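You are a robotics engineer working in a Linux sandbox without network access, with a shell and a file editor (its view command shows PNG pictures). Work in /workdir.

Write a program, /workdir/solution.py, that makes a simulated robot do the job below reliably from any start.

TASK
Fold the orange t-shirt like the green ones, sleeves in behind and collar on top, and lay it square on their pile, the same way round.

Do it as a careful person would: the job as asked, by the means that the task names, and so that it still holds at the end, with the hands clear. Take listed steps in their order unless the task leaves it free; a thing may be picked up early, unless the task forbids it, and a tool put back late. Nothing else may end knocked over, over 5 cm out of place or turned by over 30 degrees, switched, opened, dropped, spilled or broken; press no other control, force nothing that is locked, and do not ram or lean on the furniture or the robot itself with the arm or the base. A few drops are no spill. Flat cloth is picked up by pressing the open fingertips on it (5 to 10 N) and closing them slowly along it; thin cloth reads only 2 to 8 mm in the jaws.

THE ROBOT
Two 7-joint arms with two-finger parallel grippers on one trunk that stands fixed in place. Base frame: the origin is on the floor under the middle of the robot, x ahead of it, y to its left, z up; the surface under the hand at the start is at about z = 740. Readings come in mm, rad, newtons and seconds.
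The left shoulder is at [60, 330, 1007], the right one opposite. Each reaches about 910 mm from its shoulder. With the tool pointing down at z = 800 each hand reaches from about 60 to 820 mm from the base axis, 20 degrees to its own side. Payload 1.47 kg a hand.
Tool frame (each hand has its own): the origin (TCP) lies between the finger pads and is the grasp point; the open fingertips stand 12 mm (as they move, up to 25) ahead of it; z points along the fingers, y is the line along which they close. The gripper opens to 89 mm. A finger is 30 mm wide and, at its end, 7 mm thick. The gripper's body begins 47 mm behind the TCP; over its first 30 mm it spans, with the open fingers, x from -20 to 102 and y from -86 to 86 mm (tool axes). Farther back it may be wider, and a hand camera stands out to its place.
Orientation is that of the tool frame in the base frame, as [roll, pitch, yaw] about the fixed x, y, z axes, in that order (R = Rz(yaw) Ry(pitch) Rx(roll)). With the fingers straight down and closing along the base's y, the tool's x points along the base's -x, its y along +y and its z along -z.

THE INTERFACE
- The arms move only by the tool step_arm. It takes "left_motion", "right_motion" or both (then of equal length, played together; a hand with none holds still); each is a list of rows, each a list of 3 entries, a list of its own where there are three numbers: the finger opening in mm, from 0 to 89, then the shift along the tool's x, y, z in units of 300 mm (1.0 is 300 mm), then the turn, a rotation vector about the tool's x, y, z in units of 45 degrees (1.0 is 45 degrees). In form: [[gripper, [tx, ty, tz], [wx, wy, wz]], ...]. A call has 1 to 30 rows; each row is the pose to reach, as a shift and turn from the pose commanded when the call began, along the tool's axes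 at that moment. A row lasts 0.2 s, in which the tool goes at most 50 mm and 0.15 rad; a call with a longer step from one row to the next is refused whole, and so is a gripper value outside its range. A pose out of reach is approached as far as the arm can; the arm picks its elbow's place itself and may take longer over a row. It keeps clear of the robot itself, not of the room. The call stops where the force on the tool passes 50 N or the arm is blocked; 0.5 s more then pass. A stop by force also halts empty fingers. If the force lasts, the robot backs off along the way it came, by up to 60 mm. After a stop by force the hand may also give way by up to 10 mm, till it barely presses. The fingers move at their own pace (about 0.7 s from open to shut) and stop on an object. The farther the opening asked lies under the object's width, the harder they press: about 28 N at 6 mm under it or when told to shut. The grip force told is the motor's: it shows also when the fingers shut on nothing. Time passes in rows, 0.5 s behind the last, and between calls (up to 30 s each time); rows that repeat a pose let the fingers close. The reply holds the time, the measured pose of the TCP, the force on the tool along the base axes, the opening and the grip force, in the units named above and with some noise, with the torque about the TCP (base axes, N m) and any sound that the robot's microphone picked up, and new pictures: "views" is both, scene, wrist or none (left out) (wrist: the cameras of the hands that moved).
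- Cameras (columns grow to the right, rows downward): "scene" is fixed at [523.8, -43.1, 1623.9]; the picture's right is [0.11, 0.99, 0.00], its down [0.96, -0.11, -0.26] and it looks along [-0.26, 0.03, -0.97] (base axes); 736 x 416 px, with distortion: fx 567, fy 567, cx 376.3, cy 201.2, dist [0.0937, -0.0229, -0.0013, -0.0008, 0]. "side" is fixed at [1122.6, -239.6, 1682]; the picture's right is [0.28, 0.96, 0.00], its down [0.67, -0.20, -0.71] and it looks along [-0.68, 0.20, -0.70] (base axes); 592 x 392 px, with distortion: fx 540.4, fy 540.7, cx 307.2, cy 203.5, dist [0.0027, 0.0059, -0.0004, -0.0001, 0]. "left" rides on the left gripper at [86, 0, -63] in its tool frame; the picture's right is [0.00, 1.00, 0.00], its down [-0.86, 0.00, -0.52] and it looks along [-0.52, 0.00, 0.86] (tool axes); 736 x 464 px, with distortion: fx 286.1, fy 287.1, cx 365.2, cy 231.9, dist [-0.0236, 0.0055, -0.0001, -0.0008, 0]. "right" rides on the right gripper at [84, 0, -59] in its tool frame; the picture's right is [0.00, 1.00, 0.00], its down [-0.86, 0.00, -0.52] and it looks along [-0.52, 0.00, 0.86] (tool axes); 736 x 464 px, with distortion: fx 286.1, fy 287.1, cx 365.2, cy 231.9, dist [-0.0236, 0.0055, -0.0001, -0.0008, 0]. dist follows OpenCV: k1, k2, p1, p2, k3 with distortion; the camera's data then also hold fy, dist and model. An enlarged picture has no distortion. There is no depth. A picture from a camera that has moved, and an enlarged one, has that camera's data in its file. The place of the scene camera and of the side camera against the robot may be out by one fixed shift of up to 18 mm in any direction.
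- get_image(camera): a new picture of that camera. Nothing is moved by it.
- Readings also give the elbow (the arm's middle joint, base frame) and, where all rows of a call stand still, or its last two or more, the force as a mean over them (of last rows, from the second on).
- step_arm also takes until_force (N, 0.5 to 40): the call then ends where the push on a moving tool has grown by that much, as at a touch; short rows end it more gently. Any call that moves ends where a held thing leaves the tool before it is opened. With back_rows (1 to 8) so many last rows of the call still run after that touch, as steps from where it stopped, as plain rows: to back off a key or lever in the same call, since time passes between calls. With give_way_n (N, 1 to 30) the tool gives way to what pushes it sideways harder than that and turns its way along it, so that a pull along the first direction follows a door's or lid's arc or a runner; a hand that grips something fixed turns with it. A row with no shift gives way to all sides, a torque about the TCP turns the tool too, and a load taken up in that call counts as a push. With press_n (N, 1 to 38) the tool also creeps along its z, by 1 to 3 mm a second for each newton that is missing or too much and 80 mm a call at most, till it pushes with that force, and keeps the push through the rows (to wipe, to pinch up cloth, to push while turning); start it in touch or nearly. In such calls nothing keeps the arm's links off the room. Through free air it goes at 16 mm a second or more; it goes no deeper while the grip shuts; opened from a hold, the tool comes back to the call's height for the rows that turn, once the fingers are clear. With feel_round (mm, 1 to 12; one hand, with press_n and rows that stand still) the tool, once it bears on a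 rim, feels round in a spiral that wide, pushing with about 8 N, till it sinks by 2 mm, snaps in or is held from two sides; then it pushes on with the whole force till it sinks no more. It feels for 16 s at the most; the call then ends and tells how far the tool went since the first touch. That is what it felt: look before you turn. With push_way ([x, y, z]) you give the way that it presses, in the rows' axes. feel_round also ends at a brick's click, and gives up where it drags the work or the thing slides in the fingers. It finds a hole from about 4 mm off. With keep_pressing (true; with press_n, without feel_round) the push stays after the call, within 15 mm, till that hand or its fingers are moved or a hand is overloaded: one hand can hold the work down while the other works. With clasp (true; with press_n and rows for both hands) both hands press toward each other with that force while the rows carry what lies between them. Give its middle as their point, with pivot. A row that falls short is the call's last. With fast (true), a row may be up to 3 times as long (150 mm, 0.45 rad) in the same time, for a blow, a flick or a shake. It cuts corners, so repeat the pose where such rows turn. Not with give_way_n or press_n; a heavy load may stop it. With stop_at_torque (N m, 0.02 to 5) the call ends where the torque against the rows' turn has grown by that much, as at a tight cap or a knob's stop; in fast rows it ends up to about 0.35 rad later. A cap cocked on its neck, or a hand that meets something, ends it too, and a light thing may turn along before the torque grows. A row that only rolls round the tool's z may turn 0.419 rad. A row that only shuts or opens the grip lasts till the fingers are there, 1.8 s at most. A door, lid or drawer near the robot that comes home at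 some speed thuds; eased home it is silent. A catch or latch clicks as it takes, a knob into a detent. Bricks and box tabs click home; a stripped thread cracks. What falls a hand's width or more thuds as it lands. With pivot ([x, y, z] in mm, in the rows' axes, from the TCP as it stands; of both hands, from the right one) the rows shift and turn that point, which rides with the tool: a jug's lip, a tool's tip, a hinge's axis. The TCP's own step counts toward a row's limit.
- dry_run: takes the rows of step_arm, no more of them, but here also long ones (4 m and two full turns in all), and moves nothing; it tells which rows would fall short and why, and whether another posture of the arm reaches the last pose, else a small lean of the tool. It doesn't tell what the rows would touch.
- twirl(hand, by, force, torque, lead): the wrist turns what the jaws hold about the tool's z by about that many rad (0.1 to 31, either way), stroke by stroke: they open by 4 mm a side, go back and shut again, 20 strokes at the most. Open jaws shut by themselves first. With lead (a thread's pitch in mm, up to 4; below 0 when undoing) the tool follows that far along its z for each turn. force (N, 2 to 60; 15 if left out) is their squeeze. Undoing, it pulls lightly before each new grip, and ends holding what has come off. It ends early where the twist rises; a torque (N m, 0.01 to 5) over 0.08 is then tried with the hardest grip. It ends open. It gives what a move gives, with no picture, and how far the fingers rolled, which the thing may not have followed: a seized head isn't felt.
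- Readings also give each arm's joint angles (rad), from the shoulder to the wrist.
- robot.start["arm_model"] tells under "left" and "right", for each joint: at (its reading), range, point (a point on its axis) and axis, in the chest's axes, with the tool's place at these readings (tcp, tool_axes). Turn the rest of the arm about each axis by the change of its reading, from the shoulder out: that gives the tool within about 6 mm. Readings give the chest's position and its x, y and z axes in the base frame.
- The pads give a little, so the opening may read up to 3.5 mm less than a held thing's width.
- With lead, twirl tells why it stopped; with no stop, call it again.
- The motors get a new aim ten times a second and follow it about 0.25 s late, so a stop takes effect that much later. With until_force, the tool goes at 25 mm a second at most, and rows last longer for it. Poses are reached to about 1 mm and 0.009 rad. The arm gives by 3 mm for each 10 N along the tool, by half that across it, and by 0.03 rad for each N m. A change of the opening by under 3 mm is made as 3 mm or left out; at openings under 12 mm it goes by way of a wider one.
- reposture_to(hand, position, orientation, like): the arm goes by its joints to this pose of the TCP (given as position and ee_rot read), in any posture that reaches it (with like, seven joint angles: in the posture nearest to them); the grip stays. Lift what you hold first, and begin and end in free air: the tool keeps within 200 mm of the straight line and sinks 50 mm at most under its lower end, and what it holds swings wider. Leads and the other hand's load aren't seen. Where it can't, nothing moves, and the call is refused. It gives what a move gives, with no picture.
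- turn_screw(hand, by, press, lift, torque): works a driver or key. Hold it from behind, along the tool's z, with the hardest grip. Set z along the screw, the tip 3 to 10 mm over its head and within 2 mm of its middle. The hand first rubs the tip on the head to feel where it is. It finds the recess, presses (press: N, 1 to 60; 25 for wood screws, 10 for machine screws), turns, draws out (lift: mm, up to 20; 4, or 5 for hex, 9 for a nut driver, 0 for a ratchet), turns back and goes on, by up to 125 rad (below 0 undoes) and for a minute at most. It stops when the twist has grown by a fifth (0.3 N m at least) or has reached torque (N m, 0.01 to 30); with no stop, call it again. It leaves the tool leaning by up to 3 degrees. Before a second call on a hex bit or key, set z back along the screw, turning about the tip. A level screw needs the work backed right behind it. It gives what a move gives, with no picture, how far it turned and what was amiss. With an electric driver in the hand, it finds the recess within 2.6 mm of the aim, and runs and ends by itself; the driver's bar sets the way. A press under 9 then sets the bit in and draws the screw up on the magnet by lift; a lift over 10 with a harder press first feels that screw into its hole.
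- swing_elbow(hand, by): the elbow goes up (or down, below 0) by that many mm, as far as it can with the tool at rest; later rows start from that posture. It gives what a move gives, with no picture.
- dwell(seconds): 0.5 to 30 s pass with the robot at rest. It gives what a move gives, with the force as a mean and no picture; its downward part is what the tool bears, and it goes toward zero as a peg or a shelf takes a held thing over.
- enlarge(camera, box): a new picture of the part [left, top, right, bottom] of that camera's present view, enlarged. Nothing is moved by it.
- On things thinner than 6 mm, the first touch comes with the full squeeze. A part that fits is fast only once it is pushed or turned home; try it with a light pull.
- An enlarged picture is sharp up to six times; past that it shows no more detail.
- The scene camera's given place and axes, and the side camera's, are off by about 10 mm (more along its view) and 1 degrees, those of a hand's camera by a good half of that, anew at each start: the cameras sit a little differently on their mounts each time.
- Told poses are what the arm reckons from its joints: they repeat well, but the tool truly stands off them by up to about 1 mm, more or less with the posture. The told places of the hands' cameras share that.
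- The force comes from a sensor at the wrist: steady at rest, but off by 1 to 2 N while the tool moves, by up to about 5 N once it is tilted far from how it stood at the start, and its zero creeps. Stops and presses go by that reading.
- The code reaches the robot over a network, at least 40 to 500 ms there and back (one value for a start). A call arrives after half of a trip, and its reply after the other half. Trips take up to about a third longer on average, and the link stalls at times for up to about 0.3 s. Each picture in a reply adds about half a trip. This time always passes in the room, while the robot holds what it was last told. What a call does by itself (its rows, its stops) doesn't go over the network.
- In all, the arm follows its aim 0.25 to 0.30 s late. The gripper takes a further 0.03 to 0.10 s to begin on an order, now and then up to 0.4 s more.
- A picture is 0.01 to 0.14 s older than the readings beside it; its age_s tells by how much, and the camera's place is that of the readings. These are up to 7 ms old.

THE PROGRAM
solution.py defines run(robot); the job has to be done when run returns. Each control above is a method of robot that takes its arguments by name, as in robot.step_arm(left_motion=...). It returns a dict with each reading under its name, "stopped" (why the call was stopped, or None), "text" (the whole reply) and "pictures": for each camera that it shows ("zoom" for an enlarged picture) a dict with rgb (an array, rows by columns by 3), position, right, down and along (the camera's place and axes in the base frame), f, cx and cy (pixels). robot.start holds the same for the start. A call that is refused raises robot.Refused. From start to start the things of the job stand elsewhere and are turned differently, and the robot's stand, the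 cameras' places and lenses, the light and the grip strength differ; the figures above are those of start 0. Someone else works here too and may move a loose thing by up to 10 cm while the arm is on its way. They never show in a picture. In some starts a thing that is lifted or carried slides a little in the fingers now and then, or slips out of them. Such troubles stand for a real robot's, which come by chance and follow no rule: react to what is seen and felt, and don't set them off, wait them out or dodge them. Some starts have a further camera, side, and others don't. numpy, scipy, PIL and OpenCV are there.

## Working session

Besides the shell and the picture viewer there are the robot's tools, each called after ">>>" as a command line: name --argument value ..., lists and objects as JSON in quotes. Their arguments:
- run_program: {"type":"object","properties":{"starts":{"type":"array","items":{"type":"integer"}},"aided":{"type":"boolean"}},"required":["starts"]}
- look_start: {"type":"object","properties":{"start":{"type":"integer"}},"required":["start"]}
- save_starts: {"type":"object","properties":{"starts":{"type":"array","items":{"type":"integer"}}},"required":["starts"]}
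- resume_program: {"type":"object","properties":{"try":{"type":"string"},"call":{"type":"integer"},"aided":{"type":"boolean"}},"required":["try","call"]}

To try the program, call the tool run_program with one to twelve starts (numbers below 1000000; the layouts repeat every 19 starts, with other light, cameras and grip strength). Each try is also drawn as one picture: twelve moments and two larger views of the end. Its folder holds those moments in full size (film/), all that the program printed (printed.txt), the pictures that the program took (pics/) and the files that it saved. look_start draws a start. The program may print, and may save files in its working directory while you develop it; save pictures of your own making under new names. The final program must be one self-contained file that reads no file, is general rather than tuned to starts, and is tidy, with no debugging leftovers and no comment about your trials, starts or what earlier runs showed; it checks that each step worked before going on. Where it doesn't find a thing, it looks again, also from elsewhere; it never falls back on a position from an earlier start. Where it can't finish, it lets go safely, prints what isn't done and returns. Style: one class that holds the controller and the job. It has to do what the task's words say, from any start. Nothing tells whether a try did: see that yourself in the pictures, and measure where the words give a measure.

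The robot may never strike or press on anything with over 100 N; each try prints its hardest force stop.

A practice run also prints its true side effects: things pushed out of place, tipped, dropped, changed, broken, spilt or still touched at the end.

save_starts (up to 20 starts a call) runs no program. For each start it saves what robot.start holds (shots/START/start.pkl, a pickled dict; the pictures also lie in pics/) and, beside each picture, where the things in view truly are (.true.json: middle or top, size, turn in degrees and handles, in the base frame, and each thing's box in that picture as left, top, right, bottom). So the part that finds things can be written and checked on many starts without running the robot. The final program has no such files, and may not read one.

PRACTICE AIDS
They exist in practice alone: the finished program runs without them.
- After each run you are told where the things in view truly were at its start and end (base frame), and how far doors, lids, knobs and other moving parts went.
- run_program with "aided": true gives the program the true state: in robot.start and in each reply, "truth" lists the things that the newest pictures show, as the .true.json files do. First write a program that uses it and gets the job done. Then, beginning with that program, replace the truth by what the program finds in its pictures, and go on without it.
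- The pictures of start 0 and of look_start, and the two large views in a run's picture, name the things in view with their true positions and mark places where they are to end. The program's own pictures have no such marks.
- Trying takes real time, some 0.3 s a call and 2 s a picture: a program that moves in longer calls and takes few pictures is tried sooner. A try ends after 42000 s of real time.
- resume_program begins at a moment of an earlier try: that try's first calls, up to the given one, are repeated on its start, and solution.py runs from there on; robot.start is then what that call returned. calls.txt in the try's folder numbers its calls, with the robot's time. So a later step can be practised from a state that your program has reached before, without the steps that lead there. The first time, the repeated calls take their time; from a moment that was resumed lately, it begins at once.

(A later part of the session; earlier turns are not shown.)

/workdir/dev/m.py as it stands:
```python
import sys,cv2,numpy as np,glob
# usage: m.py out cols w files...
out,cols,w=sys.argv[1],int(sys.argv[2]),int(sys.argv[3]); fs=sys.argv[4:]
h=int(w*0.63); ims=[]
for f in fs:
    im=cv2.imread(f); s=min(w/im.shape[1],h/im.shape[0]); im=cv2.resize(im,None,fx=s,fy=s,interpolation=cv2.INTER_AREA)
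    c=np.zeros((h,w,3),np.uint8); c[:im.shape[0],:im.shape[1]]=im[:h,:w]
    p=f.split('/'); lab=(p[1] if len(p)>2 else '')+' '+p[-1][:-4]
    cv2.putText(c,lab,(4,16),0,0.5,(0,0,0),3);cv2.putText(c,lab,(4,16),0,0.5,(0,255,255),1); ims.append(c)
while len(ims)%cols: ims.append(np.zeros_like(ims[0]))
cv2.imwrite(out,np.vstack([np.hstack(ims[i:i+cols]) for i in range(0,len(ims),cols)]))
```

>>> resume_program --try "006_start7" --call 32 --aided true

```text
start 7: the program ran to its end; ended at 99 s after 18 calls; force stops 0; side effects: none; picture: runs/009_start7/film.png
truly, at the start (base frame, mm): orange t-shirt middle [470.0, 42.0, 742.0], its own corners (two of the hem, then the upper outer ends) [[230.0, 196.0, 742.0], [248.0, -137.0, 742.0], [598.0, -204.0, 743.0], [571.0, 300.0, 743.0]], the middle of its top edge [673.0, 52.0, 742.0], 100% lying open; folded green t-shirt middle [387.0, -375.0, 771.0], turned -80.0 degrees; folded green t-shirt middle [398.0, -363.0, 750.0], turned -83.0 degrees
truly, at the end (base frame, mm): orange t-shirt middle [364.0, -372.0, 794.0], its own corners (two of the hem, then the upper outer ends) [[448.0, -308.0, 789.0], [461.0, -396.0, 790.0], [411.0, -359.0, 790.0], [417.0, -338.0, 791.0]], the middle of its top edge [478.0, -362.0, 783.0], 31% lying open; folded green t-shirt middle [387.0, -375.0, 771.0], turned -80.0 degrees; folded green t-shirt middle [398.0, -363.0, 750.0], turned -83.0 degrees
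ne
     left [484.9, -292.6, 1050.2] F [0.0, 0.1, -0.1] w 6.8 gf 11.2 q [0.592, 0.648, 0.705, 1.316, -1.182, 0.878, 0.105] elb [214.1, 185.9, 1216.8]
     right [507.0, -417.4, 1048.9] F [-0.3, 0.1, -0.4] w 7.6 gf 10.5 q [0.094, -0.323, -0.538, 2.293, 0.735, 0.97, 0.412] elb [13.0, -361.2, 1298.9]
[{'name': 'orange t-shirt', 'centre': [520.0, -345.0, 945.0], 'corners': [[468.0, -260.0, 836.0], [510.0, -448.0, 833.0], [575.0, -436.0, 857.0], [546.0, -235.0, 872.0]], 'top_z': 1049.0, 'own_corners': [[507.0, -293.0, 831.0], [522.0, -392.0, 829.0], [517.0, -335.0, 896.0], [513.0, -320.0, 886.0]], 'lies_open': 0.11, 'neck': [548.0, -346.0, 844.0]}]
[lay] t=90.4 real=373 stop=None
     left [271.3, -331.4, 826.3] F [0.6, 0.6, 1.1] w 6.8 gf 11.0 q [0.77, 0.82, 0.696, 1.602, -1.299, 0.719, 0.679] elb [210.0, 137.9, 1178.0]
     right [293.5, -455.8, 826.6] F [-0.1, 0.2, -0.2] w 7.6 gf 10.5 q [-0.208, -0.34, -0.672, 2.817, 0.405, 0.852, 0.183] elb [-3.9, -349.9, 1296.8]
[open] t=92.2 real=392 stop=None
     left [271.1, -331.4, 826.3] F [0.0, 0.2, 0.2] w 30.0 gf 0.1 q [0.77, 0.819, 0.696, 1.602, -1.299, 0.719, 0.679] elb [210.0, 137.9, 1178.0]
     right [293.5, -455.7, 826.7] F [-0.4, -0.4, -0.3] w 29.6 gf 0.0 q [-0.208, -0.34, -0.67, 2.817, 0.405, 0.852, 0.183] elb [-3.9, -349.9, 1296.8]
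[away] t=94.8 real=403 stop=None
     left [266.0, -302.2, 944.9] F [0.1, 0.3, 0.3] w 30.0 gf 0.1 q [0.489, 0.613, 0.97, 1.707, -0.932, 0.759, 0.417] elb [209.9, 201.0, 1230.1]
     right [297.3, -485.4, 944.9] F [0.0, 0.0, -0.5] w 29.6 gf 0.1 q [-0.316, -0.456, -0.503, 2.51, 0.187, 1.3, 0.539] elb [-31.0, -327.1, 1289.9]
[{'name': 'orange t-shirt', 'centre': [364.0, -372.0, 794.0], 'corners': [[260.0, -298.0, 811.0], [295.0, -486.0, 818.0], [488.0, -462.0, 795.0], [438.0, -253.0, 782.0]], 'top_z': 822.0, 'own_corners': [[448.0, -308.0, 789.0], [461.0, -396.0, 790.0], [411.0, -359.0, 790.0], [417.0, -338.0, 791.0]], 'lies_open': 0.31, 'neck': [478.0, -362.0, 783.0]}]
[clear] t=98.5 real=407 stop=None
     left [449.8, 199.6, 1000.2] F [-0.2, 0.0, 0.5] w 50.0 gf 0.0 q [-1.316, 0.805, 1.997, 2.119, -0.719, 1.463, -0.646] elb [156.0, 508.0, 1226.0]
     right [398.6, -299.1, 1019.9] F [0.4, -0.7, -0.4] w 88.3 gf 0.0 q [-0.176, -0.482, 0.126, 2.347, 0.243, 1.288, 1.429] elb [-27.1, -308.1, 1291.0]
RESULT corners [[-112, 98, 811], [-110, -93, 818], [84, -103, 795], [71, 111, 782]] own [[72, 55, 789], [69, -34, 790], [26, 12, 790], [36, 31, 791]] neck [92, -3, 783] top 822.0 open 0.31
```

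>>> resume_program --try "006_start7" --call 32 --aided true

```text
start 7: the program ran to its end; ended at 99 s after 18 calls; force stops 0; side effects: none; picture: runs/010_start7/film.png
truly, at the start (base frame, mm): orange t-shirt middle [470.0, 42.0, 742.0], its own corners (two of the hem, then the upper outer ends) [[230.0, 196.0, 742.0], [248.0, -137.0, 742.0], [598.0, -204.0, 743.0], [571.0, 300.0, 743.0]], the middle of its top edge [673.0, 52.0, 742.0], 100% lying open; folded green t-shirt middle [387.0, -375.0, 771.0], turned -80.0 degrees; folded green t-shirt middle [398.0, -363.0, 750.0], turned -83.0 degrees
truly, at the end (base frame, mm): orange t-shirt middle [365.0, -376.0, 795.0], its own corners (two of the hem, then the upper outer ends) [[446.0, -311.0, 788.0], [462.0, -415.0, 795.0], [411.0, -347.0, 790.0], [400.0, -365.0, 786.0]], the middle of its top edge [476.0, -366.0, 783.0], 31% lying open; folded green t-shirt middle [387.0, -375.0, 771.0], turned -80.0 degrees; folded green t-shirt middle [398.0, -363.0, 750.0], turned -83.0 degrees
eft [483.2, -288.7, 1051.9] F [0.3, -0.8, -0.3] w 7.2 gf 11.6 q [0.738, 0.735, 0.661, 1.098, -1.141, 1.157, 0.033] elb [205.8, 153.0, 1197.1]
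     right [508.1, -423.8, 1049.5] F [-0.7, 0.3, -0.3] w 6.8 gf 27.7 q [0.18, -0.405, -0.56, 2.356, 0.595, 0.803, 0.545] elb [-8.0, -371.0, 1294.0]
[{'name': 'orange t-shirt', 'centre': [520.0, -348.0, 946.0], 'corners': [[473.0, -261.0, 835.0], [511.0, -450.0, 833.0], [580.0, -439.0, 858.0], [541.0, -238.0, 866.0]], 'top_z': 1048.0, 'own_corners': [[505.0, -297.0, 832.0], [523.0, -400.0, 829.0], [524.0, -331.0, 898.0], [508.0, -349.0, 902.0]], 'lies_open': 0.11, 'neck': [546.0, -350.0, 843.0]}]
[lay] t=89.8 real=234 stop=None
     left [270.7, -327.7, 829.4] F [0.2, 0.0, 0.5] w 7.2 gf 11.4 q [0.836, 0.867, 0.714, 1.456, -1.115, 0.946, 0.518] elb [201.9, 122.0, 1166.0]
     right [294.3, -460.5, 827.4] F [-0.5, -0.2, 0.0] w 6.5 gf 27.5 q [-0.202, -0.466, -0.667, 2.906, 0.276, 0.712, 0.316] elb [-39.2, -342.9, 1287.1]
[open] t=92.4 real=260 stop=None
     left [271.0, -328.0, 828.6] F [-0.1, 0.3, 0.3] w 30.4 gf 0.1 q [0.836, 0.869, 0.712, 1.454, -1.115, 0.946, 0.518] elb [201.9, 122.0, 1166.0]
     right [294.2, -460.4, 827.5] F [-0.2, -0.5, -0.3] w 29.6 gf 0.0 q [-0.204, -0.466, -0.667, 2.906, 0.276, 0.712, 0.318] elb [-39.2, -342.9, 1287.1]
[away] t=94.9 real=271 stop=None
     left [264.0, -298.3, 945.3] F [0.1, 0.3, 0.2] w 30.4 gf 0.1 q [0.606, 0.67, 0.941, 1.527, -0.829, 1.026, 0.326] elb [205.9, 178.0, 1217.1]
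     right [298.9, -490.1, 944.9] F [-0.1, -0.3, -0.6] w 29.6 gf 0.1 q [-0.293, -0.546, -0.483, 2.567, 0.096, 1.21, 0.634] elb [-55.0, -321.1, 1281.9]
[{'name': 'orange t-shirt', 'centre': [365.0, -376.0, 795.0], 'corners': [[258.0, -295.0, 805.0], [294.0, -486.0, 811.0], [487.0, -463.0, 799.0], [438.0, -253.0, 789.0]], 'top_z': 820.0, 'own_corners': [[446.0, -311.0, 788.0], [462.0, -415.0, 795.0], [411.0, -347.0, 790.0], [400.0, -365.0, 786.0]], 'lies_open': 0.31, 'neck': [476.0, -366.0, 783.0]}]
[clear] t=98.5 real=275 stop=None
     left [451.0, 199.7, 999.4] F [-0.3, 0.0, 0.3] w 50.4 gf 0.0 q [-1.361, 0.737, 1.995, 2.124, -0.66, 1.414, -0.696] elb [144.0, 497.0, 1238.0]
     right [399.0, -299.9, 1020.8] F [0.2, -0.9, -0.7] w 88.7 gf 0.0 q [-0.14, -0.48, 0.098, 2.346, 0.225, 1.285, 1.452] elb [-27.1, -313.1, 1291.0]
RESULT corners [[-113, 101, 805], [-111, -93, 811], [83, -104, 799], [71, 111, 789]] own [[69, 53, 788], [67, -52, 795], [28, 23, 790], [15, 8, 786]] neck [89, -7, 783] top 820.0 open 0.31
```

```bash
cd /workdir; F=""; for R in $(ls -d runs/* | tail -2); do grep -A2 -E "VARIANT|RESULT|pinch|\[lay|!!" $R/printed.txt | cut -c1-220; F="$F $(ls $R/pics/*side.png | sed -n 2p) $(ls $R/pics/*right.png | sed -n 4p) $(ls $R/pics/*zoom.png | sed -n '1p;$p') $(ls $R/pics/*right.png | tail -2)"; done; python3 dev/m.py viz/a.png 3 620 $F
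```

```text
VARIANT V=(52,52), lean=(25,25), w0=50, pitch_end=20, start=125, end=-98
like left [-0.0, -0.2, 0.19, 2.44, 0.61, 0.87, -1.69] 0.18254322943331933
[reposture] t=59.2 real=2 stop=None
--
[pinch] t=77.0 real=158 stop=None
     left [456.7, 117.3, 772.0] F [-0.3, 0.8, 7.6] w 7.2 gf 12.0 q [0.106, 0.264, 0.316, 2.429, 0.904, 0.38, -1.909] elb [182.0, 301.0, 1277.0]
     right [466.7, 0.1, 772.5] F [-0.3, -0.6, 7.2] w 8.0 gf 11.4 q [0.265, 0.44, 0.351, 2.19, 0.648, 0.394, 1.464] elb [218.8, -267.9, 1251.1]
--
[lay] t=90.4 real=373 stop=None
     left [271.3, -331.4, 826.3] F [0.6, 0.6, 1.1] w 6.8 gf 11.0 q [0.77, 0.82, 0.696, 1.602, -1.299, 0.719, 0.679] elb [210.0, 137.9, 1178.0]
     right [293.5, -455.8, 826.6] F [-0.1, 0.2, -0.2] w 7.6 gf 10.5 q [-0.208, -0.34, -0.672, 2.817, 0.405, 0.852, 0.183] elb [-3.9, -349.9, 1296.8]
--
RESULT corners [[-112, 98, 811], [-110, -93, 818], [84, -103, 795], [71, 111, 782]] own [[72, 55, 789], [69, -34, 790], [26, 12, 790], [36, 31, 791]] neck [92, -3, 783] top 822.0 open 0.31
VARIANT V=(60,60), lean=(15,18), w0=44, pitch_end=20, start=125, end=-98
like left [0.02, -0.19, 0.23, 2.4, 0.38, 0.87, -1.48] 0.11403962273244964
[reposture] t=59.1 real=1 stop=None
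--
[pinch] t=77.2 real=107 stop=None
     left [456.7, 121.6, 772.0] F [0.5, 0.6, 7.0] w 7.6 gf 11.9 q [0.117, 0.255, 0.321, 2.435, 0.436, 0.356, -1.454] elb [179.1, 298.9, 1278.1]
     right [467.5, -5.8, 771.6] F [-1.7, -1.3, 8.4] w 7.2 gf 27.7 q [0.284, 0.433, 0.335, 2.187, 0.342, 0.405, 1.754] elb [216.1, -266.0, 1251.9]
--
[lay] t=89.8 real=234 stop=None
     left [270.7, -327.7, 829.4] F [0.2, 0.0, 0.5] w 7.2 gf 11.4 q [0.836, 0.867, 0.714, 1.456, -1.115, 0.946, 0.518] elb [201.9, 122.0, 1166.0]
     right [294.3, -460.5, 827.4] F [-0.5, -0.2, 0.0] w 6.5 gf 27.5 q [-0.202, -0.466, -0.667, 2.906, 0.276, 0.712, 0.316] elb [-39.2, -342.9, 1287.1]
--
RESULT corners [[-113, 101, 805], [-111, -93, 811], [83, -104, 799], [71, 111, 789]] own [[69, 53, 788], [67, -52, 795], [28, 23, 790], [15, 8, 786]] neck [89, -7, 783] top 820.0 open 0.31
```

View /workdir/viz/a.png

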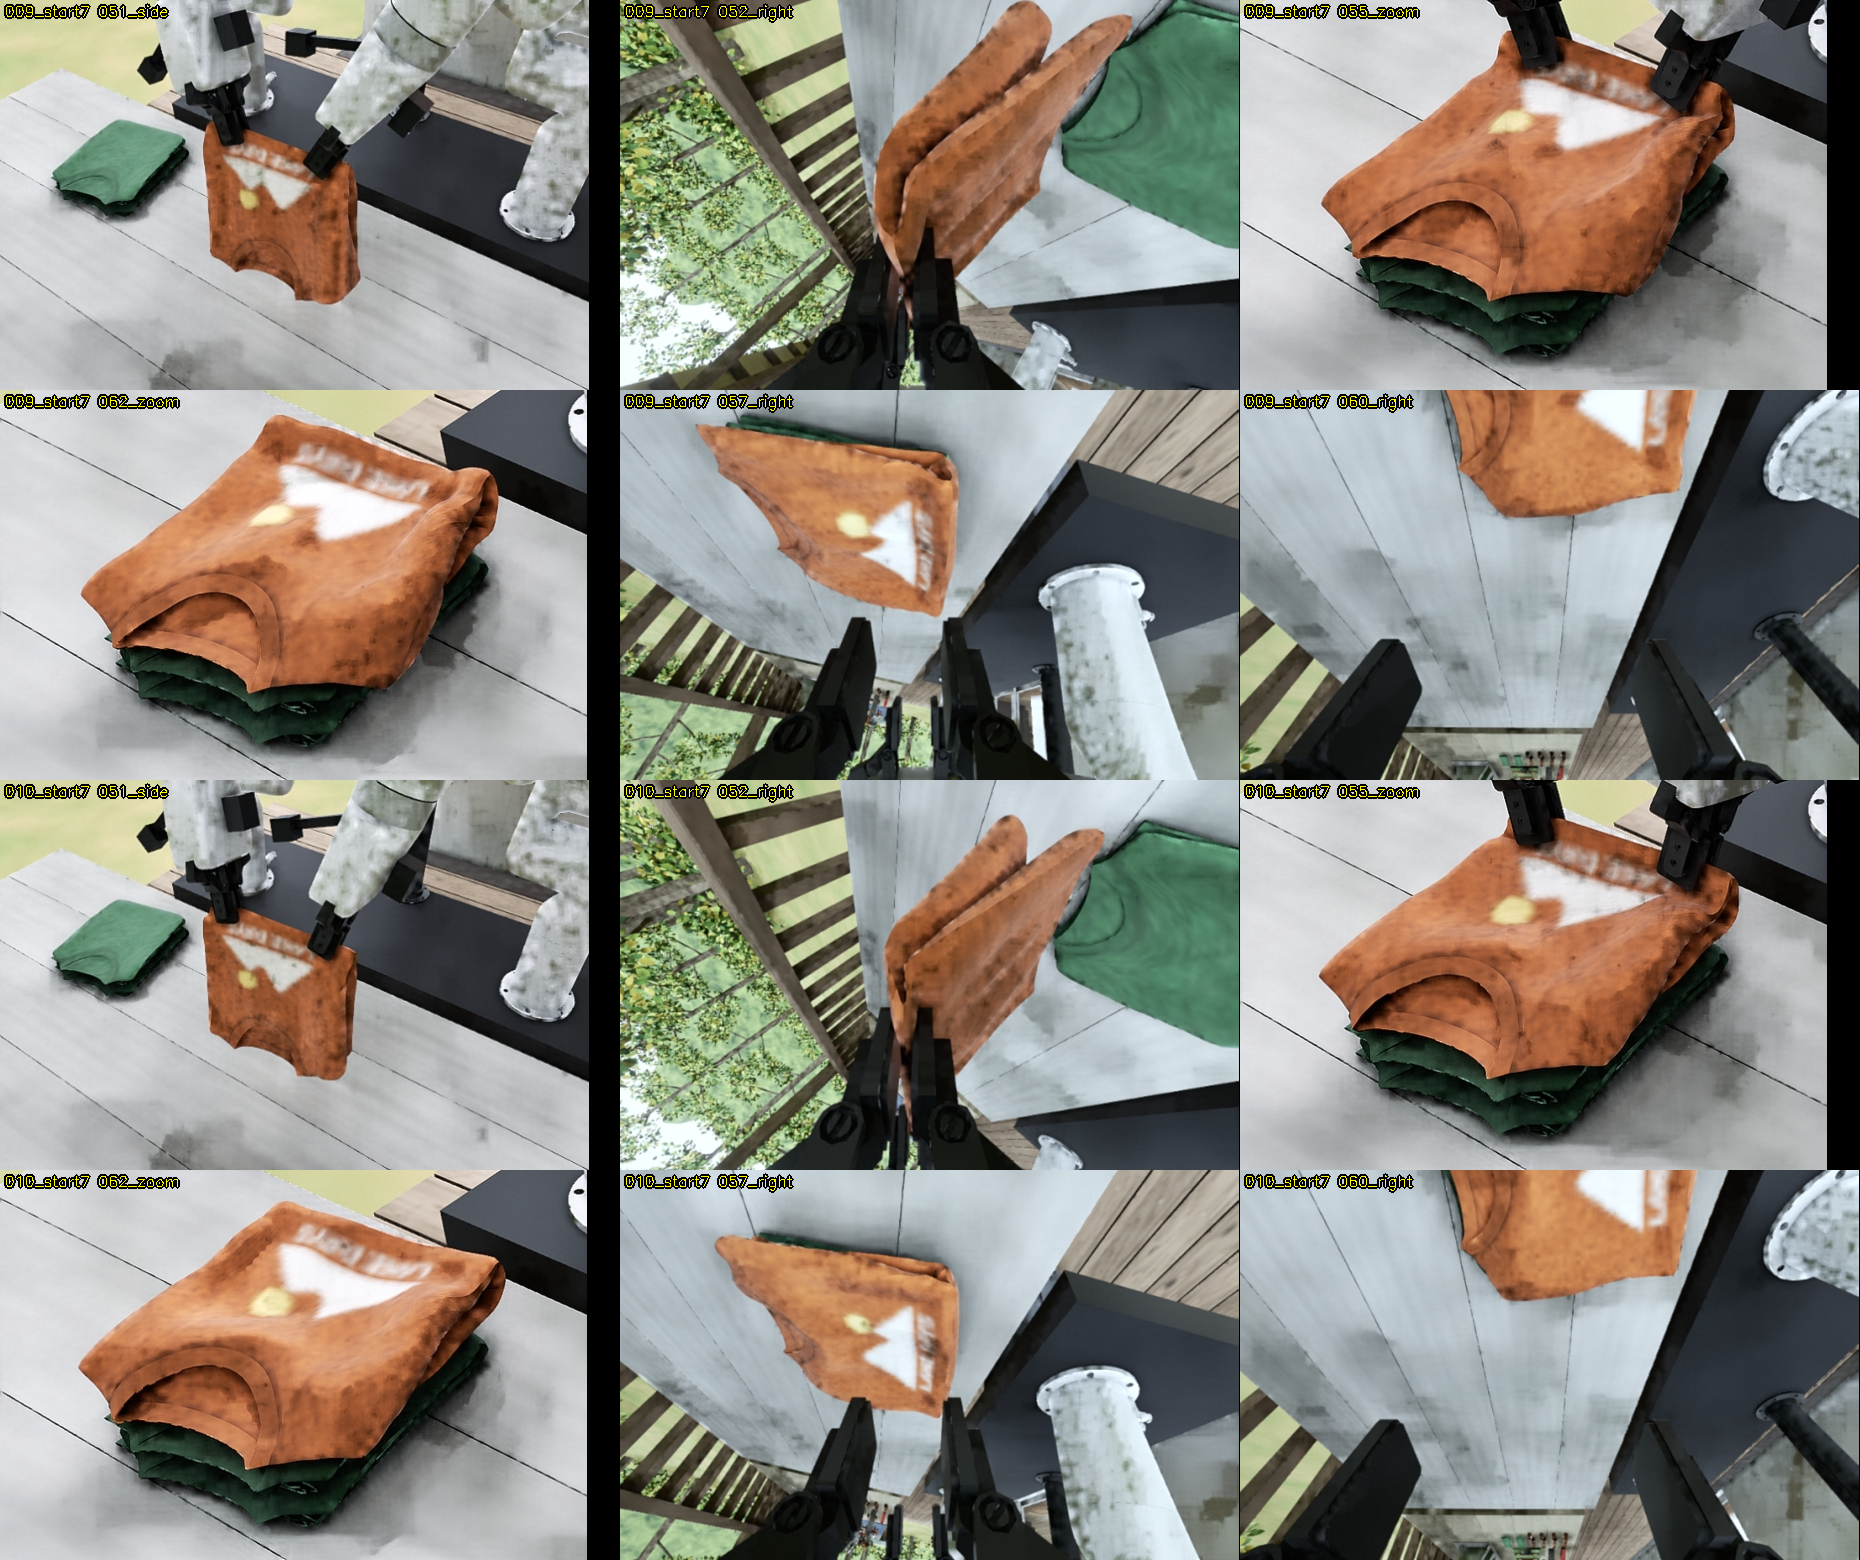

